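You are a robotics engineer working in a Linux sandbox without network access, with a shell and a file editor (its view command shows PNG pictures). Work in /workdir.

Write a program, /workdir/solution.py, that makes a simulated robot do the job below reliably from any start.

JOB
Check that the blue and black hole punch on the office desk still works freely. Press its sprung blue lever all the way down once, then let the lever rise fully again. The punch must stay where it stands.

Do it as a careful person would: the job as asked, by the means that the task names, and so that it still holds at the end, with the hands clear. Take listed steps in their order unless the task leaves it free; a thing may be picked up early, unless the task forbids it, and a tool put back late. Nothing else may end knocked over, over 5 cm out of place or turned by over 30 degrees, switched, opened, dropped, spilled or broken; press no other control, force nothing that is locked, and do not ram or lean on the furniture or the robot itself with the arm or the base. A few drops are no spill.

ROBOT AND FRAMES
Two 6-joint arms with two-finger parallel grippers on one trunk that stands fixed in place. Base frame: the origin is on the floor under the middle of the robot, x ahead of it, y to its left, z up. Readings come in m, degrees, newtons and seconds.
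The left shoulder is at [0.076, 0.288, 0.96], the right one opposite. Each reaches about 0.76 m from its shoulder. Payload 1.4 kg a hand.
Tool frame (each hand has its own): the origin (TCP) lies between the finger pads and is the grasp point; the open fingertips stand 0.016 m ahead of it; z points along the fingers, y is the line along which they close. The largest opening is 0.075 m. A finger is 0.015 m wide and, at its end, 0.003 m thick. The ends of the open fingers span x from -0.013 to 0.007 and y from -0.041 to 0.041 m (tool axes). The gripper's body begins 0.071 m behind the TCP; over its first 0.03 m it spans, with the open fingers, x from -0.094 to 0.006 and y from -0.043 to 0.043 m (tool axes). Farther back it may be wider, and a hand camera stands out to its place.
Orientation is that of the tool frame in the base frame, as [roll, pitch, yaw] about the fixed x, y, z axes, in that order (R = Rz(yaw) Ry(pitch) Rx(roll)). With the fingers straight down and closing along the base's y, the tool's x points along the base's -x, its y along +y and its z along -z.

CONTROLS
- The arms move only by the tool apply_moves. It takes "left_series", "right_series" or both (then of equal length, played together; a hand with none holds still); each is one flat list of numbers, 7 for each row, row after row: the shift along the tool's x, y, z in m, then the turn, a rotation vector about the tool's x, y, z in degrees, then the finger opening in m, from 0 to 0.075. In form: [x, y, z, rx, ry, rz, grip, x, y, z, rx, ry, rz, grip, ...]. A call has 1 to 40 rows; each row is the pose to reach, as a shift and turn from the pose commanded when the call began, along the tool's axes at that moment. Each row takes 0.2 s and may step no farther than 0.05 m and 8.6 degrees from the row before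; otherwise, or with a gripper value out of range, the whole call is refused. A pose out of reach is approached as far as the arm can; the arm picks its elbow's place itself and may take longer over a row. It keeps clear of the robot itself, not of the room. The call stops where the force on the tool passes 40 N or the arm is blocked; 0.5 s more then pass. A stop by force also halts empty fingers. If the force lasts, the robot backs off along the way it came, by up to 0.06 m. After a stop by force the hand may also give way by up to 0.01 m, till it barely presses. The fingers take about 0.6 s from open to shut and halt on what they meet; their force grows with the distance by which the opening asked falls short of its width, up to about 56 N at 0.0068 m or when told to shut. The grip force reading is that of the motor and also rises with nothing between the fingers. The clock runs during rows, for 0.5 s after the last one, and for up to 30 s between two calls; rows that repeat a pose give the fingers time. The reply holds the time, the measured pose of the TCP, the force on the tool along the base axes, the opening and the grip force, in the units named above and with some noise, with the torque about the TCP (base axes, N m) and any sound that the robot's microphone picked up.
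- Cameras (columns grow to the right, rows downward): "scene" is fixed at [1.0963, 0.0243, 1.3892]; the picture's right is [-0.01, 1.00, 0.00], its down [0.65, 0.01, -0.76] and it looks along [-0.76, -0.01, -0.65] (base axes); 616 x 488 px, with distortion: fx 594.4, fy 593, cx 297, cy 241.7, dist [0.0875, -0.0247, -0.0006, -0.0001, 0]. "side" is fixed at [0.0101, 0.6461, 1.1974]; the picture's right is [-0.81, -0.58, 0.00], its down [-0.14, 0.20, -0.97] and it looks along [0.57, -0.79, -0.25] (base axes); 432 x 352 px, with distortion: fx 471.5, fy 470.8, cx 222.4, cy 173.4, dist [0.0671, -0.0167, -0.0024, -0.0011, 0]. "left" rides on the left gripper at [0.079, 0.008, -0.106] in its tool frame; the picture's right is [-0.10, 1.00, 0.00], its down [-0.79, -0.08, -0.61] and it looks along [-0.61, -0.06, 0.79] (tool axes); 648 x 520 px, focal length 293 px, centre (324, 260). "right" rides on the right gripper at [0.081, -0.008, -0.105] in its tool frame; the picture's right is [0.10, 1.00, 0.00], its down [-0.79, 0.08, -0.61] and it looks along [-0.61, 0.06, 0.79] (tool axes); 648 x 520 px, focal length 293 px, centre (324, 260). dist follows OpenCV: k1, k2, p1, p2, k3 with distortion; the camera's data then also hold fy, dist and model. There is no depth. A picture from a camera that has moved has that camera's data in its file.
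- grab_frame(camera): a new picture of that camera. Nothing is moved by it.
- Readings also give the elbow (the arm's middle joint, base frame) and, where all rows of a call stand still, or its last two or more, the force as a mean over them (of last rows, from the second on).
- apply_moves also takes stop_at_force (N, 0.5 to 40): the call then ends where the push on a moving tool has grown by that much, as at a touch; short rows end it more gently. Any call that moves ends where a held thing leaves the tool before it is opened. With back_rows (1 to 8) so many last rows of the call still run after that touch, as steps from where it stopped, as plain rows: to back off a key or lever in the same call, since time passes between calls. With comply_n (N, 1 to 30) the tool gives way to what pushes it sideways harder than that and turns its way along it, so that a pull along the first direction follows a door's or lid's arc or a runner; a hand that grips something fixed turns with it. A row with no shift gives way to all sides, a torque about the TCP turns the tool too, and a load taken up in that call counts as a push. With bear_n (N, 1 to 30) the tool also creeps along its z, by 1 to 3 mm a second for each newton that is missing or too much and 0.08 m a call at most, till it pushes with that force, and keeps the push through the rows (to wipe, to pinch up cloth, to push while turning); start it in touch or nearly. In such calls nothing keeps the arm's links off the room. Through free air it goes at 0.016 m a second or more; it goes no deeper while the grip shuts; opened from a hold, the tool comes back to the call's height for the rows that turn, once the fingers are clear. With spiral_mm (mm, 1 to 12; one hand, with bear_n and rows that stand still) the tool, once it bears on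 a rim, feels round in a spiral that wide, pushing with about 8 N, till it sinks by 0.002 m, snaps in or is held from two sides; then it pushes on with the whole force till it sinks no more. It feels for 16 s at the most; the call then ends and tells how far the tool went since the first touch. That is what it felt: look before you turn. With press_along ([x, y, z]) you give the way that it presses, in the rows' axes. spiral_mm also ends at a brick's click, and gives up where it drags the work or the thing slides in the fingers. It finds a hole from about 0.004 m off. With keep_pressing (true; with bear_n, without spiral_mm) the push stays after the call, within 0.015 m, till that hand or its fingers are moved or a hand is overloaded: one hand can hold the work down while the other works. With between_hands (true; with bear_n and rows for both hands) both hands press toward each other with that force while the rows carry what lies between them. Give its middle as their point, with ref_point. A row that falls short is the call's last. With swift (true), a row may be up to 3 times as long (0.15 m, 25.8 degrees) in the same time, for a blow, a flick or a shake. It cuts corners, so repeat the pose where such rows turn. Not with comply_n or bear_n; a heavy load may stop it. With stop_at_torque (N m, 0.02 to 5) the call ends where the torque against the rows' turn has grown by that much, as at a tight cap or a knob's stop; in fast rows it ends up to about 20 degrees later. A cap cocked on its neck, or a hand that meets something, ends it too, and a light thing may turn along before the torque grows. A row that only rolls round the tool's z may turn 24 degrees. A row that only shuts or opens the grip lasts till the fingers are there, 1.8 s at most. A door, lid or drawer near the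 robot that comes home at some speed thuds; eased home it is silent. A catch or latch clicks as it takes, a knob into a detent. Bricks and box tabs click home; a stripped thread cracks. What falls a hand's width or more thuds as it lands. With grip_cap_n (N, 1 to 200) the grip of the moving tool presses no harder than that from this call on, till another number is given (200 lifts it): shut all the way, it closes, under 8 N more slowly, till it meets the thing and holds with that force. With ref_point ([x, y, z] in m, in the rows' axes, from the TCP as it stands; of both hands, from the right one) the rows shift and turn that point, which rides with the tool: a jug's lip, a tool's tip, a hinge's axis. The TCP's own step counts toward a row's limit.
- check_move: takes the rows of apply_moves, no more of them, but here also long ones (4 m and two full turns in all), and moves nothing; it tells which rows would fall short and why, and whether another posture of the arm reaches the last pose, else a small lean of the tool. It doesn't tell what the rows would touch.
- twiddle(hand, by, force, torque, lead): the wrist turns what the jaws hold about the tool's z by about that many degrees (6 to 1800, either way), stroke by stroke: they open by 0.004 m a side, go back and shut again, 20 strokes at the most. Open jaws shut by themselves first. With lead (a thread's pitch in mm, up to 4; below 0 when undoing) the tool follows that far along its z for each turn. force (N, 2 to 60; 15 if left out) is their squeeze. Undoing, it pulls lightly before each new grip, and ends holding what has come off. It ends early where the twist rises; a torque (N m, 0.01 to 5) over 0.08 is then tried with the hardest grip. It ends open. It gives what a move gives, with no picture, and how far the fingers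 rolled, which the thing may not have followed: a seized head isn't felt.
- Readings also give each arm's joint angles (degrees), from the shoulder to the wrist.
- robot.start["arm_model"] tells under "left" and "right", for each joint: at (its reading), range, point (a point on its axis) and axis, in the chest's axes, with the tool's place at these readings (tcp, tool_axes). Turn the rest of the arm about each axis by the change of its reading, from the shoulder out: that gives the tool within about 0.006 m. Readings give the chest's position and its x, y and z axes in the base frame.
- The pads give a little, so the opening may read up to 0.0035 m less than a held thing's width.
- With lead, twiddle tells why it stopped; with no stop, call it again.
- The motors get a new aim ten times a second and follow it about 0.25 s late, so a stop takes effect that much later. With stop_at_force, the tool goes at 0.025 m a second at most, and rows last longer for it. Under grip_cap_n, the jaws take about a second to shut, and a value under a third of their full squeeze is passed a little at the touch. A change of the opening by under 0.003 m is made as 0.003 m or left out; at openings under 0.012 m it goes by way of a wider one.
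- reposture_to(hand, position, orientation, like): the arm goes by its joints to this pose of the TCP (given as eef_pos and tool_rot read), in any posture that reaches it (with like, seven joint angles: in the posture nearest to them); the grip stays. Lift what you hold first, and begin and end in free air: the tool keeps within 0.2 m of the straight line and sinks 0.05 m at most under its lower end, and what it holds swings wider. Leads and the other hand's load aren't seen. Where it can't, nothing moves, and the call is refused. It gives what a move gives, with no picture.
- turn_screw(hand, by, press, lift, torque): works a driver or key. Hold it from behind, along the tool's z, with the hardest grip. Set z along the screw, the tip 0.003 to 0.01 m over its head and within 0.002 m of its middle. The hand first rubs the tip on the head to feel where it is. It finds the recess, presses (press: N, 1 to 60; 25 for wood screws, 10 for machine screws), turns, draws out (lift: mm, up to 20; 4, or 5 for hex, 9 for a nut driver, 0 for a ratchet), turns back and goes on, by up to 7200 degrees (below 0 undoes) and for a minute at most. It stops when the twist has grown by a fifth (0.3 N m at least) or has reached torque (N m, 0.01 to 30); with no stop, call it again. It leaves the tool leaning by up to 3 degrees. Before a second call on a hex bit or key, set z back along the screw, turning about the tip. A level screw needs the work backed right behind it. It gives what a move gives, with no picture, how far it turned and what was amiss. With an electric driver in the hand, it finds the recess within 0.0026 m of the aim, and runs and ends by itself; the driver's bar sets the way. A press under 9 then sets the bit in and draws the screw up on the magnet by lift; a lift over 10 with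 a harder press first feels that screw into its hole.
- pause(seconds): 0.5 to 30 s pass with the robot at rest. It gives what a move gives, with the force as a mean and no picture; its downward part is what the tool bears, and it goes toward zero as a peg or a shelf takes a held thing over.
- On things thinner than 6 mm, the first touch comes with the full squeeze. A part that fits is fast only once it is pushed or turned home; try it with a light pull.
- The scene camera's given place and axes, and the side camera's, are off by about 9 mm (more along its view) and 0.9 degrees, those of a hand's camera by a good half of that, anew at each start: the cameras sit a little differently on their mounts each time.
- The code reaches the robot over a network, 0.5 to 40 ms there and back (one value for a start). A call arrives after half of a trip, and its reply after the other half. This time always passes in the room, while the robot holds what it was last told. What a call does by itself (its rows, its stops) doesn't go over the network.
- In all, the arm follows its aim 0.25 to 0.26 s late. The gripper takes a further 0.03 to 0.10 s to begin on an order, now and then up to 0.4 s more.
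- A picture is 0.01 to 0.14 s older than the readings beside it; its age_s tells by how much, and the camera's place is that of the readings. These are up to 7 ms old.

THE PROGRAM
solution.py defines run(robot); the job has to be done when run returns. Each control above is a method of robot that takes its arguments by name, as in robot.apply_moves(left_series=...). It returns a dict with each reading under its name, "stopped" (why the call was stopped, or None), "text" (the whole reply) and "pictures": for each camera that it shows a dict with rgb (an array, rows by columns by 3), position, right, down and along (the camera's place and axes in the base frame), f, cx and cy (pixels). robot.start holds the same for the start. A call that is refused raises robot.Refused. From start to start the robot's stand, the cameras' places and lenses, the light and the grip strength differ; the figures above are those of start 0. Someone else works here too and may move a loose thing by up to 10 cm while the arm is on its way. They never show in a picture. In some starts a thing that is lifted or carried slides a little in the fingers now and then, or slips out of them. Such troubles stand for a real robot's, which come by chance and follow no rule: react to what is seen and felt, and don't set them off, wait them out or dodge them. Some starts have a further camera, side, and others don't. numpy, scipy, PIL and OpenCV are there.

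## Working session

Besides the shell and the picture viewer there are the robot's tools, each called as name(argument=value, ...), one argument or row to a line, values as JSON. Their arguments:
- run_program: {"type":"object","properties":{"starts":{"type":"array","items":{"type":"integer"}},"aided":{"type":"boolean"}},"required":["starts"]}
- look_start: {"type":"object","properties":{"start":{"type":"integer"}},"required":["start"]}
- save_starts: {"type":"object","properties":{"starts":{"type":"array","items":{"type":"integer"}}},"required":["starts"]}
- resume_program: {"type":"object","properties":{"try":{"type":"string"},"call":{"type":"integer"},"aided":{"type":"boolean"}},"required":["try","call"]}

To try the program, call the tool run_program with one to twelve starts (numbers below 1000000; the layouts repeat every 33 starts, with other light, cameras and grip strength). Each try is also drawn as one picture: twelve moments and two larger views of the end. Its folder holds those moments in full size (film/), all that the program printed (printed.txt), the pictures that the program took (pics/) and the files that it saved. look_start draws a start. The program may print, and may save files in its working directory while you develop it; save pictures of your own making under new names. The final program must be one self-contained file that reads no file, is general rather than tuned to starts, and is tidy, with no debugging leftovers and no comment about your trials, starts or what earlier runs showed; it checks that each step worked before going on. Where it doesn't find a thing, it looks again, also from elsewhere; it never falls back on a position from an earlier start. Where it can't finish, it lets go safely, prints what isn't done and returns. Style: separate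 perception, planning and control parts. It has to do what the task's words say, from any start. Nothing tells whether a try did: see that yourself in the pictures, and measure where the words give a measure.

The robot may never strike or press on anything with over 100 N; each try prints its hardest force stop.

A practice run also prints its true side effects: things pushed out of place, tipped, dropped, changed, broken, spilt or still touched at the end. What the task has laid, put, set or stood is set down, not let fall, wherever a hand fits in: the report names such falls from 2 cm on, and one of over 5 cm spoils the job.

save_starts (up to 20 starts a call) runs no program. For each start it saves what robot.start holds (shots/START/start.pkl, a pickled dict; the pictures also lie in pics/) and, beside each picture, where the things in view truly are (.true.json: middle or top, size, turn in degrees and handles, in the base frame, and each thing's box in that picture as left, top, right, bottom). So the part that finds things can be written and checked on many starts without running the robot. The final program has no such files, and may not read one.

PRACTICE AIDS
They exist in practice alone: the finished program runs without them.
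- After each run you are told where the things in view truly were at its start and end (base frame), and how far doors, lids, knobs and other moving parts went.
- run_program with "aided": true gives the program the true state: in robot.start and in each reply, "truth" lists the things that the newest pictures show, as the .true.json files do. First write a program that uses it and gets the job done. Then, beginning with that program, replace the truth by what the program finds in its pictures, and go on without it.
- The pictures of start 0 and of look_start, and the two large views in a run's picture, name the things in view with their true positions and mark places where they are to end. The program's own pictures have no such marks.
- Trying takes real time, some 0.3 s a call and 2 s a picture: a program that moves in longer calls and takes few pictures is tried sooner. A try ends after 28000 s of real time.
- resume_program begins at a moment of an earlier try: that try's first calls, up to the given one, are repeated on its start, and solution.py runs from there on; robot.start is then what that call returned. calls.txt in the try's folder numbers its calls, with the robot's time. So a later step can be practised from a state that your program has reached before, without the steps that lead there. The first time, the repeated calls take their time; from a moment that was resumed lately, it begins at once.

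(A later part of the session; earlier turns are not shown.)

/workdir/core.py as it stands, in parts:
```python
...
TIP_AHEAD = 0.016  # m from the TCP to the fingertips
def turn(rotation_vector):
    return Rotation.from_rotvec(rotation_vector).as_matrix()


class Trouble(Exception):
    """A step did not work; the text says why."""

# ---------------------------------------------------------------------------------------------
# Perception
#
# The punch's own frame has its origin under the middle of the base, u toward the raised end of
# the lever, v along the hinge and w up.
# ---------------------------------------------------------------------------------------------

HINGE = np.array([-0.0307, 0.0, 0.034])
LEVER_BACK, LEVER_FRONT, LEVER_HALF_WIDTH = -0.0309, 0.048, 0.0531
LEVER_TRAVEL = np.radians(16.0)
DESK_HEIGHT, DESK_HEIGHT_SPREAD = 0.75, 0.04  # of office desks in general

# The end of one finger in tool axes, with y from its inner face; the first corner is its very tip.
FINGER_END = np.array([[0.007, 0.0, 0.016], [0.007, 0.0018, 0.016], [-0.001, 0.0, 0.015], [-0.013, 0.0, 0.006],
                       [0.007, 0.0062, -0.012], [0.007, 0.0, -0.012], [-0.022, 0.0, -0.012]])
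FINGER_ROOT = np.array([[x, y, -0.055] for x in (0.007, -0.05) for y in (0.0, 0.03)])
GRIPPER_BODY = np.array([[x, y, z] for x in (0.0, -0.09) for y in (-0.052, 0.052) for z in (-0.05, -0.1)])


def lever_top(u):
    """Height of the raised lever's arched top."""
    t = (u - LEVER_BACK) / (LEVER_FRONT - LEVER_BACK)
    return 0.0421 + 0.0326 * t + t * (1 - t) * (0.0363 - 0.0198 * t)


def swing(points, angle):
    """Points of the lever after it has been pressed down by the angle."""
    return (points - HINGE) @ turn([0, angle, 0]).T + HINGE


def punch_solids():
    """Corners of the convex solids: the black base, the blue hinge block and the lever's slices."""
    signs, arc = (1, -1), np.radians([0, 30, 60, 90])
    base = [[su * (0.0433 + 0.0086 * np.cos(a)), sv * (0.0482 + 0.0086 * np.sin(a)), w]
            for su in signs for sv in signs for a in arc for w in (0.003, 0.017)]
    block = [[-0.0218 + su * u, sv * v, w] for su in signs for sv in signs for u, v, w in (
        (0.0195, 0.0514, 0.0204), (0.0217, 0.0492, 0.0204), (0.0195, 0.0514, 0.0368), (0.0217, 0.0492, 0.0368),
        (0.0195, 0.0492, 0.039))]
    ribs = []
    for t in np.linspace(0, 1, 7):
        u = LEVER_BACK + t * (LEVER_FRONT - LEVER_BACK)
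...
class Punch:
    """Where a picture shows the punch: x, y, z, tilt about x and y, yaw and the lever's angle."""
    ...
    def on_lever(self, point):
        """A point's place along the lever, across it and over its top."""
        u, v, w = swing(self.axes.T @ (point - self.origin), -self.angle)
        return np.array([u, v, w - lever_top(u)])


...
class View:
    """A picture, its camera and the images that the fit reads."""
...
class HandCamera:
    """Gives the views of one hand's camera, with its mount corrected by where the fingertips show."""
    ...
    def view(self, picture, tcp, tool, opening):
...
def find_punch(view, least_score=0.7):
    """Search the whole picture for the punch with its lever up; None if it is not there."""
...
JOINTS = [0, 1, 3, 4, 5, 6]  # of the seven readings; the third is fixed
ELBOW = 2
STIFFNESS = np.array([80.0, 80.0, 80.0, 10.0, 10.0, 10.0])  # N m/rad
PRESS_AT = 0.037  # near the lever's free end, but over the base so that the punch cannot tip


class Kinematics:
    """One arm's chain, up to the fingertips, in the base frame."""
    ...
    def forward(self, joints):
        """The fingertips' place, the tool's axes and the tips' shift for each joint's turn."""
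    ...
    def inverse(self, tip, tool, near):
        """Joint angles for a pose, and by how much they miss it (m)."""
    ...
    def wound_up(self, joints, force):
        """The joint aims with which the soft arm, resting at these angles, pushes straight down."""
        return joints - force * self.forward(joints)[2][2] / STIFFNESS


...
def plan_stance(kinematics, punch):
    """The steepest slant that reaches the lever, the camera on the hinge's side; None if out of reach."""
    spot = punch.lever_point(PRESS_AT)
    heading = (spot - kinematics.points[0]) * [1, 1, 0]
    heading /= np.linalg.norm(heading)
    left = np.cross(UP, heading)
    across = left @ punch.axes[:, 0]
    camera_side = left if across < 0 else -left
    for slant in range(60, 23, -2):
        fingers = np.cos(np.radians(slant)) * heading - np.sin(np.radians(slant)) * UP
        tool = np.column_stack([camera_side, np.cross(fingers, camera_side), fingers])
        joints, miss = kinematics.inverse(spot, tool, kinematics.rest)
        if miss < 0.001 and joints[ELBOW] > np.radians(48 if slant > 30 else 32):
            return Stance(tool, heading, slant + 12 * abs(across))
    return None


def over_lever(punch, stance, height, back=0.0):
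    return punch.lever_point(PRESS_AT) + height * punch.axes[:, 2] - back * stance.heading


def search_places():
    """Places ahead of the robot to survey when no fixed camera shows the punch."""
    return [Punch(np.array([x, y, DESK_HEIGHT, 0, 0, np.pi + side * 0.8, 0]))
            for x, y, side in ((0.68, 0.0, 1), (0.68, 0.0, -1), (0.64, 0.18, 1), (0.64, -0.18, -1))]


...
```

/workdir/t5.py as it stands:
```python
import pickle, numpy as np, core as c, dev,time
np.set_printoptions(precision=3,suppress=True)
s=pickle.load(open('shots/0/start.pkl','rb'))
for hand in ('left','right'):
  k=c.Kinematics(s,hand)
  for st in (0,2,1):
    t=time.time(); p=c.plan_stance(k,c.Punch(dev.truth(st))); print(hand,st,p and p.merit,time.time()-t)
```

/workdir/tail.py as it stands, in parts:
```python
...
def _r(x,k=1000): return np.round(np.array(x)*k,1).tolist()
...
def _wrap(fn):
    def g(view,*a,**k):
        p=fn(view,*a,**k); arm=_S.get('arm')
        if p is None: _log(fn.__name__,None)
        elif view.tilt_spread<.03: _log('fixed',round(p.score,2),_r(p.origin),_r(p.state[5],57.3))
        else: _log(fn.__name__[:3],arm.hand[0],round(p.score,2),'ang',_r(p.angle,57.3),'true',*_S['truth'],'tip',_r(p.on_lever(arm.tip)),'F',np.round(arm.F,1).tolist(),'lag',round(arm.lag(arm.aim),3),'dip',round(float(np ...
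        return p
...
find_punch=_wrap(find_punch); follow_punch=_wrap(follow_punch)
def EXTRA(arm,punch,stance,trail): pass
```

```bash
cd /workdir && python - <<'E'
s=open('core.py').read()
head=s[:s.index("# ---------------------------------------------------------------------------------------------\n# Control")]
head=head.replace('''    for slant in range(60, 23, -2):
''','''    for slant in range(60, 15, -2):
''').replace("joints[ELBOW] > np.radians(48 if slant > 30 else 32)","joints[ELBOW] > np.radians(min(48, slant + 14))")
head=head.replace('''def over_lever(''','''def plan_survey(kinematics, punch):
    """The hand and its stance for a look at a rough place, drawn nearer if it is out of reach."""
    for nearer in np.arange(0, 0.2, 0.04):
        place = Punch(punch.state - nearer * np.eye(7)[0])
        stances = {hand: plan_stance(chain, place) for hand, chain in kinematics.items()}
        able = [hand for hand in stances if stances[hand] is not None]
        if able:
            hand = max(able, key=lambda hand: stances[hand].merit)
            return hand, over_lever(place, stances[hand], SURVEY_HEIGHT, SURVEY_BACK), stances[hand].tool
    return None


def over_lever(''').replace('"""The hand and its stance for a look at a rough place, drawn nearer if it is out of reach."""','"""The hand, its fingertips\' place and its axes for a look at a rough place; None if far out of reach."""')
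head=head.replace("PRESS_AT = 0.037  # near the lever's free end, but over the base so that the punch cannot tip\n","""PRESS_AT = 0.037  # near the lever's free end, but over the base so that the punch cannot tip
SURVEY_HEIGHT, SURVEY_BACK = 0.14, 0.07
HOVER_HEIGHT, READY_HEIGHT, TOUCH_HEIGHT = 0.05, 0.016, 0.005
""")
ctl='''# ---------------------------------------------------------------------------------------------
# Control
# ---------------------------------------------------------------------------------------------

OPEN, SHUT = 0.075, 0.0
ATTEMPTS = 4
FORCE_STEP = 2.0  # N
STEADY_LAG, BRIEF_LAG = 0.228, 0.29  # m between aim and tool that the arm bears at rest, and in passing
NEARLY_DOWN, DOWN = LEVER_TRAVEL - np.radians(2.5), LEVER_TRAVEL - np.radians(0.8)
RAISED = np.radians(2.5)


class Stopped(Trouble):
    """The robot ended a move by itself and dropped the arm's aim."""


class Arm:
    """One arm: its readings, the pose it was last told, and its camera."""

    def __init__(self, robot, hand):
        self.robot, self.hand = robot, hand
        self.kinematics = Kinematics(robot.start, hand)
        self.camera = HandCamera()
        self.read(robot.start)
        self.aim = self.home = (self.tip, self.tool)
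        self.grip = OPEN
        self.away = False
        if hand in robot.start["pictures"]:
            self.camera.view(robot.start["pictures"][hand], self.tcp, self.tool, self.opening)

    def read(self, reply):
        self.tcp = np.array(reply[f"{self.hand}_eef_pos"])
        self.tool = Rotation.from_euler("xyz", reply[f"{self.hand}_tool_rot"], degrees=True).as_matrix()
        self.tip = self.tcp + TIP_AHEAD * self.tool[:, 2]
        self.joints = np.radians(reply[f"{self.hand}_joint angles"])[JOINTS]
        self.opening = reply[f"{self.hand}_grip_width"]

    def look(self):
        picture = self.robot.grab_frame(camera=self.hand)["pictures"][self.hand]
        return self.camera.view(picture, self.tcp, self.tool, self.opening)

    def see(self, perceive, *hints):
        """Look for the punch, a second time if need be; None if it does not show."""
        return perceive(self.look(), *hints) or perceive(self.look(), *hints)

    def command(self, aims, step, hold=2):
        """Lead the arm's aim through these poses of the fingertips, by at most one step a row."""
        poses, (tip, tool) = [], self.aim
        for next_tip, next_tool in aims:
            swivel = Rotation.from_matrix(tool.T @ next_tool).as_rotvec()
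            count = int(max(np.linalg.norm(next_tip - tip) / step, np.linalg.norm(swivel) / np.radians(6))) + 1
            poses += [(tip + (next_tip - tip) * k / count, tool @ turn(swivel * k / count)) for k in range(1, count + 1)]
            tip, tool = next_tip, next_tool
        poses += poses[-1:] * hold
        for first in range(0, len(poses), 40):
            self.send(poses[first:first + 40])

    def send(self, poses):
        start_tip, start_tool = self.aim
        rows = []
        for tip, tool in poses:
            shift = tip - start_tip - TIP_AHEAD * (tool[:, 2] - start_tool[:, 2])
            swivel = Rotation.from_matrix(start_tool.T @ tool).as_rotvec(degrees=True)
            rows += [*(start_tool.T @ shift).tolist(), *swivel.tolist(), self.grip]
        reply = self.robot.apply_moves(**{f"{self.hand}_series": rows})
        self.read(reply)
        self.aim = poses[-1]
        if reply["stopped"]:
            self.aim = (self.tip, self.tool)
            raise Stopped(reply["stopped"])

    def move(self, tip, tool, step=0.025):
        """Go to a pose through free air, allowing for how far the arm now rests from its aim."""
        self.away = True
        self.command([(tip + self.aim[0] - self.tip, tool @ self.tool.T @ self.aim[1])], step)
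        if np.linalg.norm(self.tip - tip) > 0.04:
            raise Trouble("the arm did not get to its place")

    def slack(self):
        """How far each joint rests from its aim while the hand is free."""
        aimed, reached = (self.kinematics.inverse(*pose, self.joints)[0] for pose in (self.aim, (self.tip, self.tool)))
        return aimed - reached

    def lag(self, aim):
        return np.linalg.norm(aim[0] - TIP_AHEAD * aim[1][:, 2] - self.tcp)

    def rise(self, height):
        """Lift the fingertips straight up to this height over the floor, if they are below it."""
        if self.tip[2] < height:
            self.move(np.append(self.tip[:2], height), self.tool, step=0.015)

    def go_home(self):
        if self.away:
            self.rise(DESK_HEIGHT + 0.2)
            self.grip = OPEN
            self.move(*self.home)
            self.away = False


def rough_places(robot):
    """Where the fixed cameras show the punch now, the best match first; then other places worth a look."""
    names = [name for name in ("scene", "side") if name in robot.start["pictures"]]
    seen = [find_punch(View(robot.grab_frame(camera=name)["pictures"][name])) for name in names]
    return sorted(filter(None, seen), key=lambda punch: -punch.score)[:1] + search_places()


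def locate(robot, arms):
    """Bring a hand's camera over the punch; gives that arm and what it sees."""
    for place in rough_places(robot):
        plan = plan_survey({hand: arm.kinematics for hand, arm in arms.items()}, place)
        if plan is None:
            continue
        hand, tip, tool = plan
        for other in arms.keys() - {hand}:
            arms[other].go_home()
        arms[hand].move(tip, tool)
        punch = arms[hand].see(find_punch)
        if punch is not None:
            return arms[hand], punch
    raise Trouble("the punch is nowhere to be seen")


def stance_for(arm, punch):
    stance = plan_stance(arm.kinematics, punch)
    if stance is None:
        raise Trouble(f"the punch is out of the {arm.hand} hand's reach")
    return stance


def line_up(arm, punch):
    """Bring the shut fingertips close over the lever's end, looking again after each move."""
    arm.grip = SHUT
    stance, height = stance_for(arm, punch), HOVER_HEIGHT
    for _ in range(12):
        low = height == READY_HEIGHT
        arm.move(over_lever(punch, stance, height), stance.tool, step=0.006 if low else 0.015)
        before, punch = punch, arm.see(find_punch)
        if punch is None:
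            raise Trouble("the punch is no longer under the hand")
        along, across, over = punch.on_lever(arm.tip)
        if np.linalg.norm(punch.origin - before.origin) > 0.03:
            arm.rise(over_lever(punch, stance, HOVER_HEIGHT)[2])
            stance, height = stance_for(arm, punch), HOVER_HEIGHT
        elif low and abs(along - PRESS_AT) < 0.004 and abs(across) < 0.01 and over > TOUCH_HEIGHT + 0.002:
            return punch, stance
        else:
            height = READY_HEIGHT
    raise Trouble("the fingertips would not settle over the lever")


class Stroke:
    """One press of the lever with the lined-up fingertips, and its release."""

    def __init__(self, arm, punch, stance):
        self.arm, self.stance = arm, stance
        self.before = self.punch = punch
        self.slack = arm.slack()
        self.trail = [arm.aim]  # the aims so far, to take the push back the way it came
        self.angles = [0.0]
        self.shoved = False

    def aim_for(self, force, height):
        """The aim with which the fingertips, over the lever's end at this height, push straight down."""
        chain = self.arm.kinematics
        tip = np.append(over_lever(self.punch, self.stance, TOUCH_HEIGHT)[:2], height)
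        joints = chain.inverse(tip, self.stance.tool, self.arm.joints)[0]
        return chain.forward(chain.wound_up(joints, force) + self.slack)[:2]

    def lean(self, force, height, step=0.008):
        self.trail.append(self.aim_for(force, height))
        self.arm.command(self.trail[-1:], step)

    def watch(self, height_before):
        """Measure the lever's angle and make sure that the fingertips are still well on it."""
        sunk = (height_before - self.arm.tip[2]) / (PRESS_AT - HINGE[0])
        punch = self.arm.see(follow_punch, self.punch, np.clip(self.punch.angle + 0.7 * sunk, 0, LEVER_TRAVEL))
        if punch is None:
            raise Trouble("the punch was lost from sight while pressing")
        self.punch = punch
        self.angles.append(punch.angle)
        along, across, _ = punch.on_lever(self.arm.tip)
        if not PRESS_AT - 0.03 < along < LEVER_FRONT - 0.001 or abs(across) > 0.04:
            raise Trouble("the fingertips slid on the lever")

    def at_stop(self):
        """Whether the lever is down and has gone no farther in the last two steps."""
        return len(self.angles) > 3 and min(self.angles[-3:]) > DOWN and np.ptp(self.angles[-3:]) < np.radians(0.6)

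    def press(self):
        """Push harder step by step until the lever goes no farther."""
        self.lean(0.0, over_lever(self.punch, self.stance, TOUCH_HEIGHT)[2], step=0.004)
        force, most = 0.0, np.inf
        while force < most and not self.at_stop():
            height, force = self.arm.tip[2], force + FORCE_STEP
            most = force * STEADY_LAG / self.arm.lag(self.aim_for(force, height))
            self.lean(min(force, most), height)
            self.watch(height)
        if not self.at_stop() and min(self.angles[-2:]) < DOWN:
            self.shove(most)

    def shove(self, steady_force):
        """For a stiff spring: push for a moment with more force than the arm can keep up."""
        height = self.arm.tip[2]
        aims = [self.aim_for(steady_force * gain, height) for gain in np.linspace(1, BRIEF_LAG / STEADY_LAG, 4)]
        self.shoved = True
        self.arm.command(aims + aims[-1:] * 4 + aims[::-1], step=0.012)
        self.watch(height)

    def press_and_release(self):
        try:
            self.press()
        except Stopped:
            self.trail = []
            raise
        finally:
            if self.trail:
                self.arm.command(self.trail[::-1], step=0.012)

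    def went_down(self):
        return max(self.angles) > DOWN

    def is_spent(self):
        """Whether the lever came so near its stop that another stroke would be a second press."""
        return self.shoved or max(self.angles) > NEARLY_DOWN

    def inspect(self):
        """Lift off the lever and list what is amiss."""
        amiss = [] if self.went_down() else ["the lever was not seen to reach its stop"]
        self.arm.rise(over_lever(self.before, self.stance, HOVER_HEIGHT)[2])
        after = self.arm.see(follow_punch, self.before, 0.0)
        if after is None:
            return amiss + ["the lever was not seen to rise again"]
        if after.angle > RAISED:
            amiss.append("the lever did not rise fully")
        if np.linalg.norm((after.origin - self.before.origin)[:2]) > 0.015:
            amiss.append("the punch has shifted")
        return amiss


def work_lever(robot, arms):
    """One attempt at the job; lists what is amiss, or raises Trouble if it may be tried again."""
    arm, punch = locate(robot, arms)
    stroke = Stroke(arm, *line_up(arm, punch))
    try:
        stroke.press_and_release()
    except (Trouble, robot.Refused) as trouble:
        if not stroke.is_spent():
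            raise
        print(f"While pressing: {trouble}.")
    try:
        return stroke.inspect()
    except (Trouble, robot.Refused) as trouble:
        return [f"the lever could not be checked afterwards ({trouble})"]


def withdraw(robot, arms):
    """Take both hands clear of the desk; tells whether that worked."""
    for _ in range(ATTEMPTS):
        try:
            for arm in arms.values():
                arm.go_home()
            return True
        except (Trouble, robot.Refused) as trouble:
            print(f"While withdrawing: {trouble}.")
    return False


def run(robot):
    arms = {hand: Arm(robot, hand) for hand in ("left", "right")}
    amiss = None
    for _ in range(ATTEMPTS):
        try:
            amiss = work_lever(robot, arms)
        except (Trouble, robot.Refused) as trouble:
            print(f"Attempt broken off: {trouble}.")
        clear = withdraw(robot, arms)
        if amiss is not None or not clear:
            break
    if amiss is None:
        amiss = ["the lever was not pressed all the way down"]
    if not clear:
        amiss.append("the hand is not back in its place")
    if amiss:
        print(f"Not done: {'; '.join(amiss)}.")
    else:
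        print("Done: the lever went down to its stop and rose fully again; the punch stayed in place.")
'''
open('core.py','w').write(head+ctl)
t=open('tail.py').read()
t=t.replace("def EXTRA(arm,punch,stance,trail): pass\n","")
t=t.replace("'dip',round(float(np.degrees(np.arcsin(-arm.tool[2,2])))))","'dip',round(float(np.degrees(np.arcsin(-arm.tool[2,2])))),'o',_r(p.origin))")
open('tail.py','w').write(t)
E
cat core.py tail.py > solution.py; python -c "import solution"; python t5.py
cat > summ.py <<'E'
import sys,glob,re,ast,numpy as np
for d in sorted(glob.glob(f'runs/{sys.argv[1]}_start*'),key=lambda d:int(d.split('start')[1])):
    f=glob.glob(d+'/**/dev.txt',recursive=True)
    pr=open(d+'/printed.txt').read().strip().replace('\n',' | ')[:150] if glob.glob(d+'/printed.txt') else ''
    if not f: print(d,pr); continue
    L=open(f[0]).read().split('\n'); rows=[]
    for l in L:
        m=re.match(r'(fin|fol) (\w) ([\d.]+) ang (\S+) true (\S+) (\[.*?\]|None) tip (\[.*?\]) F (\[.*?\]) lag (\S+) dip (\S+) o (\[.*?\])',l)
        if m: g=m.groups(); rows.append((g[0],g[1],*[ast.literal_eval(x) for x in g[2:]]))
    fin=[r for r in rows if r[0]=='fin']; fol=[r for r in rows if r[0]=='fol']
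    if not fol: print(d,pr,L); continue
    ref=lambda r:r[4] if r[4] is not None else r[3]-.3
    b=[r for r in fol if ref(r)>=15.85]
    cs=np.array([r[5] for r in rows if r[5]]) if any(r[5] for r in rows) else np.zeros((1,3))
    print(d[5:],fol[0][1],'x',cs[0][0],'nfin',len(fin),'None',sum('None' in l[:20] for l in L),'minsc',min(r[2] for r in rows),'bottomF',b and (b[0][7][2],b[0][8]),'maxF',max(r[7][2] for r in fol),'angerr',round(min(r[3]-ref(r) for r in fol),1),round(max(r[3]-ref(r) for r in fol),1),
      'u',min(r[6][0] for r in fol[:-1]),max(r[6][0] for r in fol[:-1]),'end',fol[-1][3],round(np.hypot(*np.subtract(fol[-1][10],fin[-1][10])[:2]),1),'moved',np.ptp(cs,axis=0)[:2].round(3),pr[:5] if pr.startswith('Done') else pr)
E
```

```text
left 0 50.853150508126376 0.401355504989624
left 2 55.16953173547829 0.30277013778686523
left 1 61.44438495224373 0.1927623748779297
right 0 25.40688698205834 0.8114087581634521
right 2 41.6484101167302 0.5247809886932373
right 1 55.90729043659698 0.15522360801696777
```

run_program(
  starts=[5,7,8,10,11,13,14,16,17,18,19,20],
  aided=true,
)

```text
start 5: the program ran to its end; ended at 54 s after 34 calls; force stops 0; side effects: none; picture: runs/009_start5/film.png
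truly, at the start (base frame, m): hole punch lever middle [0.71, 0.046, 0.808], turned to -0.0 degrees (shut 0.0, open 16.0); safe ok key middle [0.318, 0.548, 1.016], slid to -0.0 (shut 0.0, open 0.003); safe nine key middle [0.318, 0.548, 1.044], slid to -0.0 (shut 0.0, open 0.003); safe six key middle [0.318, 0.548, 1.072], slid to -0.0 (shut 0.0, open 0.003); safe three key middle [0.318, 0.548, 1.1], slid to -0.0 (shut 0.0, open 0.003)
truly, at the end (base frame, m): hole punch lever middle [0.71, 0.046, 0.808], turned to -0.0 degrees (shut 0.0, open 16.0); safe ok key middle [0.318, 0.548, 1.016], slid to -0.0 (shut 0.0, open 0.003); safe nine key middle [0.318, 0.548, 1.044], slid to -0.0 (shut 0.0, open 0.003); safe six key middle [0.318, 0.548, 1.072], slid to -0.0 (shut 0.0, open 0.003); safe three key middle [0.318, 0.548, 1.1], slid to -0.0 (shut 0.0, open 0.003)
truly, parts that move: hole punch lever turns from 0 (shut) to 16 (open) degrees: -0 at the start, -0 to 16 on the way, -0 at the end; safe ok key slides from 0 (shut) to 3 (open) mm: -0 at the start, -0 to -0 on the way, -0 at the end; safe nine key slides from 0 (shut) to 3 (open) mm: -0 at the start, -0 to -0 on the way, -0 at the end; safe six key slides from 0 (shut) to 3 (open) mm: -0 at the start, -0 to -0 on the way, -0 at the end; safe three key slides from 0 (shut) to 3 (open) mm: -0 at the start, -0 to -0 on the way, -0 at the end
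Done: the lever went down to its stop and rose fully again; the punch stayed in place.

start 7: the program ran to its end; ended at 50 s after 32 calls; force stops 0; side effects: none; picture: runs/009_start7/film.png
truly, at the start (base frame, m): hole punch lever middle [0.675, 0.011, 0.808], turned to -0.0 degrees (shut 0.0, open 16.0); safe ok key middle [0.283, 0.512, 1.016], slid to -0.0 (shut 0.0, open 0.003); safe nine key middle [0.283, 0.512, 1.044], slid to -0.0 (shut 0.0, open 0.003); safe six key middle [0.283, 0.512, 1.072], slid to -0.0 (shut 0.0, open 0.003); safe three key middle [0.283, 0.512, 1.1], slid to -0.0 (shut 0.0, open 0.003); hole punch middle [0.682, 0.018, 0.769], turned -45.0 degrees
truly, at the end (base frame, m): hole punch lever middle [0.675, 0.011, 0.808], turned to -0.0 degrees (shut 0.0, open 16.0); safe ok key middle [0.283, 0.512, 1.016], slid to -0.0 (shut 0.0, open 0.003); safe nine key middle [0.283, 0.512, 1.044], slid to -0.0 (shut 0.0, open 0.003); safe six key middle [0.283, 0.512, 1.072], slid to -0.0 (shut 0.0, open 0.003); safe three key middle [0.283, 0.512, 1.1], slid to -0.0 (shut 0.0, open 0.003); hole punch middle [0.683, 0.018, 0.769], turned -45.0 degrees
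truly, parts that move: hole punch lever turns from 0 (shut) to 16 (open) degrees: -0 at the start, -0 to 16 on the way, -0 at the end; safe ok key slides from 0 (shut) to 3 (open) mm: -0 at the start, -0 to -0 on the way, -0 at the end; safe nine key slides from 0 (shut) to 3 (open) mm: -0 at the start, -0 to -0 on the way, -0 at the end; safe six key slides from 0 (shut) to 3 (open) mm: -0 at the start, -0 to -0 on the way, -0 at the end; safe three key slides from 0 (shut) to 3 (open) mm: -0 at the start, -0 to -0 on the way, -0 at the end
Done: the lever went down to its stop and rose fully again; the punch stayed in place.

start 8: the program ran to its end; ended at 55 s after 34 calls; force stops 0; side effects: none; picture: runs/009_start8/film.png
truly, at the start (base frame, m): hole punch lever middle [0.71, 0.046, 0.808], turned to -0.0 degrees (shut 0.0, open 16.0); safe ok key middle [0.318, 0.547, 1.016], slid to -0.0 (shut 0.0, open 0.003); safe nine key middle [0.318, 0.547, 1.044], slid to -0.0 (shut 0.0, open 0.003); safe six key middle [0.318, 0.547, 1.072], slid to -0.0 (shut 0.0, open 0.003); safe three key middle [0.318, 0.547, 1.1], slid to -0.0 (shut 0.0, open 0.003); safe zero key middle [0.299, 0.567, 1.016], slid to -0.0 (shut 0.0, open 0.003); safe two key middle [0.299, 0.567, 1.1], slid to -0.0 (shut 0.0, open 0.003); safe four key middle [0.279, 0.587, 1.072], slid to -0.0 (shut 0.0, open 0.003)
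truly, at the end (base frame, m): hole punch lever middle [0.71, 0.046, 0.808], turned to -0.0 degrees (shut 0.0, open 16.0); safe ok key middle [0.318, 0.547, 1.016], slid to -0.0 (shut 0.0, open 0.003); safe nine key middle [0.318, 0.547, 1.044], slid to -0.0 (shut 0.0, open 0.003); safe six key middle [0.318, 0.547, 1.072], slid to -0.0 (shut 0.0, open 0.003); safe three key middle [0.318, 0.547, 1.1], slid to -0.0 (shut 0.0, open 0.003); safe zero key middle [0.299, 0.567, 1.016], slid to -0.0 (shut 0.0, open 0.003); safe two key middle [0.299, 0.567, 1.1], slid to -0.0 (shut 0.0, open 0.003); safe four key middle [0.279, 0.587, 1.072], slid to -0.0 (shut 0.0, open 0.003)
truly, parts that move: hole punch lever turns from 0 (shut) to 16 (open) degrees: -0 at the start, -0 to 16 on the way, -0 at the end; safe ok key slides from 0 (shut) to 3 (open) mm: -0 at the start, -0 to -0 on the way, -0 at the end; safe nine key slides from 0 (shut) to 3 (open) mm: -0 at the start, -0 to -0 on the way, -0 at the end; safe six key slides from 0 (shut) to 3 (open) mm: -0 at the start, -0 to -0 on the way, -0 at the end; safe three key slides from 0 (shut) to 3 (open) mm: -0 at the start, -0 to -0 on the way, -0 at the end; safe zero key slides from 0 (shut) to 3 (open) mm: -0 at the start, -0 to -0 on the way, -0 at the end; safe two key slides from 0 (shut) to 3 (open) mm: -0 at the start, -0 to -0 on the way, -0 at the end; safe four key slides from 0 (shut) to 3 (open) mm: -0 at the start, -0 to -0 on the way, -0 at the end
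Done: the lever went down to its stop and rose fully again; the punch stayed in place.

start 10: the program ran to its end; ended at 51 s after 32 calls; force stops 0; side effects: none; picture: runs/009_start10/film.png
truly, at the start (base frame, m): hole punch lever middle [0.675, 0.01, 0.808], turned to -0.0 degrees (shut 0.0, open 16.0); hole punch middle [0.682, 0.018, 0.769], turned -45.0 degrees
truly, at the end (base frame, m): hole punch lever middle [0.675, 0.01, 0.808], turned to -0.0 degrees (shut 0.0, open 16.0); hole punch middle [0.682, 0.018, 0.769], turned -45.0 degrees
truly, parts that move: hole punch lever turns from 0 (shut) to 16 (open) degrees: -0 at the start, -0 to 16 on the way, -0 at the end
Done: the lever went down to its stop and rose fully again; the punch stayed in place.

start 11: the program ran to its end; ended at 55 s after 34 calls; force stops 0; side effects: none; picture: runs/009_start11/film.png
truly, at the start (base frame, m): hole punch lever middle [0.71, 0.046, 0.808], turned to -0.0 degrees (shut 0.0, open 16.0); safe ok key middle [0.318, 0.548, 1.016], slid to -0.0 (shut 0.0, open 0.003); safe nine key middle [0.318, 0.548, 1.044], slid to -0.0 (shut 0.0, open 0.003); safe six key middle [0.318, 0.548, 1.072], slid to -0.0 (shut 0.0, open 0.003); safe three key middle [0.318, 0.548, 1.1], slid to -0.0 (shut 0.0, open 0.003); safe zero key middle [0.298, 0.567, 1.016], slid to -0.0 (shut 0.0, open 0.003); safe eight key middle [0.298, 0.567, 1.044], slid to -0.0 (shut 0.0, open 0.003); safe five key middle [0.298, 0.567, 1.072], slid to -0.0 (shut 0.0, open 0.003); safe two key middle [0.298, 0.567, 1.1], slid to -0.0 (shut 0.0, open 0.003)
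truly, at the end (base frame, m): hole punch lever middle [0.71, 0.046, 0.808], turned to -0.0 degrees (shut 0.0, open 16.0); safe ok key middle [0.318, 0.548, 1.016], slid to -0.0 (shut 0.0, open 0.003); safe nine key middle [0.318, 0.548, 1.044], slid to -0.0 (shut 0.0, open 0.003); safe six key middle [0.318, 0.548, 1.072], slid to -0.0 (shut 0.0, open 0.003); safe three key middle [0.318, 0.548, 1.1], slid to -0.0 (shut 0.0, open 0.003); safe zero key middle [0.298, 0.567, 1.016], slid to -0.0 (shut 0.0, open 0.003); safe eight key middle [0.298, 0.567, 1.044], slid to -0.0 (shut 0.0, open 0.003); safe five key middle [0.298, 0.567, 1.072], slid to -0.0 (shut 0.0, open 0.003); safe two key middle [0.298, 0.567, 1.1], slid to -0.0 (shut 0.0, open 0.003)
truly, parts that move: hole punch lever turns from 0 (shut) to 16 (open) degrees: -0 at the start, -0 to 16 on the way, -0 at the end; safe ok key slides from 0 (shut) to 3 (open) mm: -0 at the start, -0 to -0 on the way, -0 at the end; safe nine key slides from 0 (shut) to 3 (open) mm: -0 at the start, -0 to -0 on the way, -0 at the end; safe six key slides from 0 (shut) to 3 (open) mm: -0 at the start, -0 to -0 on the way, -0 at the end; safe three key slides from 0 (shut) to 3 (open) mm: -0 at the start, -0 to -0 on the way, -0 at the end; safe zero key slides from 0 (shut) to 3 (open) mm: -0 at the start, -0 to -0 on the way, -0 at the end; safe eight key slides from 0 (shut) to 3 (open) mm: -0 at the start, -0 to -0 on the way, -0 at the end; safe five key slides from 0 (shut) to 3 (open) mm: -0 at the start, -0 to -0 on the way, -0 at the end
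Done: the lever went down to its stop and rose fully again; the punch stayed in place.

start 13: the program ran to its end; ended at 55 s after 34 calls; force stops 0; side effects: none; picture: runs/009_start13/film.png
truly, at the start (base frame, m): hole punch lever middle [0.675, 0.011, 0.808], turned to -0.0 degrees (shut 0.0, open 16.0); hole punch middle [0.682, 0.018, 0.769], turned -45.0 degrees
truly, at the end (base frame, m): hole punch lever middle [0.675, 0.011, 0.808], turned to -0.0 degrees (shut 0.0, open 16.0); hole punch middle [0.682, 0.018, 0.769], turned -45.0 degrees
truly, parts that move: hole punch lever turns from 0 (shut) to 16 (open) degrees: -0 at the start, -0 to 16 on the way, -0 at the end
Done: the lever went down to its stop and rose fully again; the punch stayed in place.

start 14: the program ran to its end; ended at 51 s after 32 calls; force stops 0; side effects: none; picture: runs/009_start14/film.png
truly, at the start (base frame, m): hole punch lever middle [0.71, 0.046, 0.808], turned to -0.0 degrees (shut 0.0, open 16.0)
truly, at the end (base frame, m): hole punch lever middle [0.71, 0.046, 0.808], turned to -0.0 degrees (shut 0.0, open 16.0)
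truly, parts that move: hole punch lever turns from 0 (shut) to 16 (open) degrees: -0 at the start, -0 to 16 on the way, -0 at the end
Done: the lever went down to its stop and rose fully again; the punch stayed in place.

start 16: the program ran to its end; ended at 57 s after 36 calls; force stops 0; side effects: none; picture: runs/009_start16/film.png
truly, at the start (base frame, m): hole punch lever middle [0.675, 0.011, 0.808], turned to -0.0 degrees (shut 0.0, open 16.0); safe ok key middle [0.283, 0.512, 1.016], slid to -0.0 (shut 0.0, open 0.003); safe nine key middle [0.283, 0.512, 1.044], slid to -0.0 (shut 0.0, open 0.003); safe six key middle [0.283, 0.512, 1.072], slid to -0.0 (shut 0.0, open 0.003); safe three key middle [0.283, 0.512, 1.1], slid to -0.0 (shut 0.0, open 0.003); safe zero key middle [0.263, 0.532, 1.016], slid to -0.0 (shut 0.0, open 0.003); safe eight key middle [0.263, 0.532, 1.044], slid to -0.0 (shut 0.0, open 0.003); safe five key middle [0.263, 0.532, 1.072], slid to -0.0 (shut 0.0, open 0.003); safe two key middle [0.263, 0.532, 1.1], slid to -0.0 (shut 0.0, open 0.003); safe clear key middle [0.243, 0.552, 1.016], slid to -0.0 (shut 0.0, open 0.003); safe seven key middle [0.243, 0.552, 1.044], slid to -0.0 (shut 0.0, open 0.003); safe four key middle [0.243, 0.552, 1.072], slid to -0.0 (shut 0.0, open 0.003); hole punch middle [0.682, 0.018, 0.769], turned -45.0 degrees; safe one key middle [0.243, 0.552, 1.1], slid to -0.0 (shut 0.0, open 0.003)
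truly, at the end (base frame, m): hole punch lever middle [0.675, 0.011, 0.808], turned to -0.0 degrees (shut 0.0, open 16.0); safe ok key middle [0.283, 0.512, 1.016], slid to -0.0 (shut 0.0, open 0.003); safe nine key middle [0.283, 0.512, 1.044], slid to -0.0 (shut 0.0, open 0.003); safe six key middle [0.283, 0.512, 1.072], slid to -0.0 (shut 0.0, open 0.003); safe three key middle [0.283, 0.512, 1.1], slid to -0.0 (shut 0.0, open 0.003); safe zero key middle [0.263, 0.532, 1.016], slid to -0.0 (shut 0.0, open 0.003); safe eight key middle [0.263, 0.532, 1.044], slid to -0.0 (shut 0.0, open 0.003); safe five key middle [0.263, 0.532, 1.072], slid to -0.0 (shut 0.0, open 0.003); safe two key middle [0.263, 0.532, 1.1], slid to -0.0 (shut 0.0, open 0.003); safe clear key middle [0.243, 0.552, 1.016], slid to -0.0 (shut 0.0, open 0.003); safe seven key middle [0.243, 0.552, 1.044], slid to -0.0 (shut 0.0, open 0.003); hole punch middle [0.683, 0.018, 0.769], turned -45.0 degrees; safe four key middle [0.243, 0.552, 1.072], slid to -0.0 (shut 0.0, open 0.003)
truly, parts that move: hole punch lever turns from 0 (shut) to 16 (open) degrees: -0 at the start, -0 to 16 on the way, -0 at the end; safe ok key slides from 0 (shut) to 3 (open) mm: -0 at the start, -0 to -0 on the way, -0 at the end; safe nine key slides from 0 (shut) to 3 (open) mm: -0 at the start, -0 to -0 on the way, -0 at the end; safe six key slides from 0 (shut) to 3 (open) mm: -0 at the start, -0 to -0 on the way, -0 at the end; safe three key slides from 0 (shut) to 3 (open) mm: -0 at the start, -0 to -0 on the way, -0 at the end; safe zero key slides from 0 (shut) to 3 (open) mm: -0 at the start, -0 to -0 on the way, -0 at the end; safe eight key slides from 0 (shut) to 3 (open) mm: -0 at the start, -0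 to -0 on the way, -0 at the end; safe five key slides from 0 (shut) to 3 (open) mm: -0 at the start, -0 to -0 on the way, -0 at the end
Done: the lever went down to its stop and rose fully again; the punch stayed in place.

start 17: the program ran to its end; ended at 56 s after 34 calls; force stops 0; side effects: none; picture: runs/009_start17/film.png
truly, at the start (base frame, m): hole punch lever middle [0.71, 0.046, 0.808], turned to -0.0 degrees (shut 0.0, open 16.0)
truly, at the end (base frame, m): hole punch lever middle [0.71, 0.046, 0.808], turned to -0.0 degrees (shut 0.0, open 16.0)
truly, parts that move: hole punch lever turns from 0 (shut) to 16 (open) degrees: -0 at the start, -0 to 16 on the way, -0 at the end
Done: the lever went down to its stop and rose fully again; the punch stayed in place.

start 18: the program ran to its end; ended at 56 s after 36 calls; force stops 0; side effects: none; picture: runs/009_start18/film.png
truly, at the start (base frame, m): hole punch lever middle [0.675, 0.011, 0.808], turned to -0.0 degrees (shut 0.0, open 16.0); safe ok key middle [0.283, 0.512, 1.016], slid to -0.0 (shut 0.0, open 0.003); safe nine key middle [0.283, 0.512, 1.044], slid to -0.0 (shut 0.0, open 0.003); safe six key middle [0.283, 0.512, 1.072], slid to -0.0 (shut 0.0, open 0.003); safe three key middle [0.283, 0.512, 1.1], slid to -0.0 (shut 0.0, open 0.003); safe zero key middle [0.263, 0.532, 1.016], slid to -0.0 (shut 0.0, open 0.003); safe eight key middle [0.263, 0.532, 1.044], slid to -0.0 (shut 0.0, open 0.003); safe five key middle [0.263, 0.532, 1.072], slid to -0.0 (shut 0.0, open 0.003); safe two key middle [0.263, 0.532, 1.1], slid to -0.0 (shut 0.0, open 0.003); safe clear key middle [0.243, 0.552, 1.016], slid to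 -0.0 (shut 0.0, open 0.003); safe seven key middle [0.243, 0.552, 1.044], slid to -0.0 (shut 0.0, open 0.003); safe four key middle [0.243, 0.552, 1.072], slid to -0.0 (shut 0.0, open 0.003); hole punch middle [0.682, 0.018, 0.769], turned -45.0 degrees; safe one key middle [0.243, 0.552, 1.1], slid to -0.0 (shut 0.0, open 0.003)
truly, at the end (base frame, m): hole punch lever middle [0.675, 0.011, 0.808], turned to -0.0 degrees (shut 0.0, open 16.0); safe ok key middle [0.283, 0.512, 1.016], slid to -0.0 (shut 0.0, open 0.003); safe nine key middle [0.283, 0.512, 1.044], slid to -0.0 (shut 0.0, open 0.003); safe six key middle [0.283, 0.512, 1.072], slid to -0.0 (shut 0.0, open 0.003); safe three key middle [0.283, 0.512, 1.1], slid to -0.0 (shut 0.0, open 0.003); safe zero key middle [0.263, 0.532, 1.016], slid to -0.0 (shut 0.0, open 0.003); safe eight key middle [0.263, 0.532, 1.044], slid to -0.0 (shut 0.0, open 0.003); safe five key middle [0.263, 0.532, 1.072], slid to -0.0 (shut 0.0, open 0.003); safe two key middle [0.263, 0.532, 1.1], slid to -0.0 (shut 0.0, open 0.003); safe clear key middle [0.243, 0.552, 1.016], slid to -0.0 (shut 0.0, open 0.003); safe seven key middle [0.243, 0.552, 1.044], slid to -0.0 (shut 0.0, open 0.003); hole punch middle [0.682, 0.018, 0.769], turned -45.0 degrees; safe four key middle [0.243, 0.552, 1.072], slid to -0.0 (shut 0.0, open 0.003)
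truly, parts that move: hole punch lever turns from 0 (shut) to 16 (open) degrees: -0 at the start, -0 to 16 on the way, -0 at the end; safe ok key slides from 0 (shut) to 3 (open) mm: -0 at the start, -0 to -0 on the way, -0 at the end; safe nine key slides from 0 (shut) to 3 (open) mm: -0 at the start, -0 to -0 on the way, -0 at the end; safe six key slides from 0 (shut) to 3 (open) mm: -0 at the start, -0 to -0 on the way, -0 at the end; safe three key slides from 0 (shut) to 3 (open) mm: -0 at the start, -0 to -0 on the way, -0 at the end; safe zero key slides from 0 (shut) to 3 (open) mm: -0 at the start, -0 to -0 on the way, -0 at the end; safe eight key slides from 0 (shut) to 3 (open) mm: -0 at the start, -0 to -0 on the way, -0 at the end; safe five key slides from 0 (shut) to 3 (open) mm: -0 at the start, -0 to -0 on the way, -0 at the end
Done: the lever went down to its stop and rose fully again; the punch stayed in place.

start 19: the program ran to its end; ended at 53 s after 34 calls; force stops 0; side effects: none; picture: runs/009_start19/film.png
truly, at the start (base frame, m): hole punch lever middle [0.71, 0.046, 0.808], turned to -0.0 degrees (shut 0.0, open 16.0)
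truly, at the end (base frame, m): hole punch lever middle [0.71, 0.046, 0.808], turned to -0.0 degrees (shut 0.0, open 16.0)
truly, parts that move: hole punch lever turns from 0 (shut) to 16 (open) degrees: -0 at the start, -0 to 16 on the way, -0 at the end
Done: the lever went down to its stop and rose fully again; the punch stayed in place.

start 20: the program ran to its end; ended at 60 s after 40 calls; force stops 0; side effects: none; picture: runs/009_start20/film.png
truly, at the start (base frame, m): hole punch lever middle [0.71, 0.046, 0.808], turned to -0.0 degrees (shut 0.0, open 16.0); safe ok key middle [0.318, 0.548, 1.016], slid to -0.0 (shut 0.0, open 0.003); safe nine key middle [0.318, 0.548, 1.044], slid to -0.0 (shut 0.0, open 0.003); safe six key middle [0.318, 0.548, 1.072], slid to -0.0 (shut 0.0, open 0.003); safe three key middle [0.318, 0.548, 1.1], slid to -0.0 (shut 0.0, open 0.003)
truly, at the end (base frame, m): hole punch lever middle [0.71, 0.046, 0.808], turned to -0.0 degrees (shut 0.0, open 16.0); safe ok key middle [0.318, 0.548, 1.016], slid to -0.0 (shut 0.0, open 0.003); safe nine key middle [0.318, 0.548, 1.044], slid to -0.0 (shut 0.0, open 0.003); safe six key middle [0.318, 0.548, 1.072], slid to -0.0 (shut 0.0, open 0.003); safe three key middle [0.318, 0.548, 1.1], slid to -0.0 (shut 0.0, open 0.003)
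truly, parts that move: hole punch lever turns from 0 (shut) to 16 (open) degrees: -0 at the start, -0 to 16 on the way, -0 at the end; safe ok key slides from 0 (shut) to 3 (open) mm: -0 at the start, -0 to -0 on the way, -0 at the end; safe nine key slides from 0 (shut) to 3 (open) mm: -0 at the start, -0 to -0 on the way, -0 at the end; safe six key slides from 0 (shut) to 3 (open) mm: -0 at the start, -0 to -0 on the way, -0 at the end; safe three key slides from 0 (shut) to 3 (open) mm: -0 at the start, -0 to -0 on the way, -0 at the end
Done: the lever went down to its stop and rose fully again; the punch stayed in place.
```

```bash
cd /workdir && python summ.py 009
```

```text
009_start5 l x 0.718 nfin 3 None 0 minsc 0.74 bottomF (18.2, 0.218) maxF 18.3 angerr -1.3 2.2 u 27.2 32.6 end -0.0 4.4 moved [0. 0.] Done:
009_start7 l x 0.682 nfin 4 None 0 minsc 0.94 bottomF (12.9, 0.131) maxF 18.0 angerr 0.1 0.5 u 34.3 37.2 end 0.3 2.0 moved [0.001 0.   ] Done:
009_start8 l x 0.718 nfin 3 None 0 minsc 0.94 bottomF (17.8, 0.221) maxF 18.5 angerr 0.5 1.5 u 26.6 32.2 end 1.5 4.0 moved [0. 0.] Done:
009_start10 l x 0.682 nfin 3 None 0 minsc 0.91 bottomF (15.1, 0.156) maxF 19.0 angerr -0.2 0.9 u 31.1 35.2 end 0.9 0.9 moved [0. 0.] Done:
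009_start11 l x 0.718 nfin 3 None 1 minsc 0.93 bottomF (17.0, 0.193) maxF 20.1 angerr -0.2 0.5 u 28.0 37.0 end 0.2 6.5 moved [0. 0.] Done:
009_start13 l x 0.682 nfin 3 None 0 minsc 0.79 bottomF (16.5, 0.17) maxF 20.8 angerr 0.3 1.7 u 35.1 36.9 end 1.5 0.6 moved [0. 0.] Done:
009_start14 l x 0.718 nfin 3 None 0 minsc 0.81 bottomF (15.4, 0.17) maxF 19.2 angerr 0.1 0.4 u 32.4 35.2 end 0.4 2.0 moved [0. 0.] Done:
009_start16 l x 0.682 nfin 3 None 0 minsc 0.78 bottomF (14.4, 0.16) maxF 22.9 angerr -0.5 1.5 u 32.2 38.0 end 0.8 5.6 moved [0.001 0.   ] Done:
009_start17 l x 0.718 nfin 3 None 0 minsc 0.94 bottomF (16.3, 0.192) maxF 20.9 angerr 0.1 0.9 u 30.7 33.5 end 0.9 1.6 moved [0. 0.] Done:
009_start18 l x 0.682 nfin 3 None 0 minsc 0.93 bottomF (18.8, 0.199) maxF 22.3 angerr 0.2 1.0 u 26.2 32.7 end 1.0 2.5 moved [0. 0.] Done:
009_start19 l x 0.718 nfin 3 None 0 minsc 0.76 bottomF (17.9, 0.206) maxF 20.0 angerr 0.2 3.2 u 30.3 34.9 end 1.1 4.1 moved [0. 0.] Done:
009_start20 l x 0.718 nfin 5 None 0 minsc 0.85 bottomF (18.4, 0.2) maxF 21.7 angerr 0.3 0.6 u 33.9 38.5 end 0.6 4.7 moved [0. 0.] Done:
```

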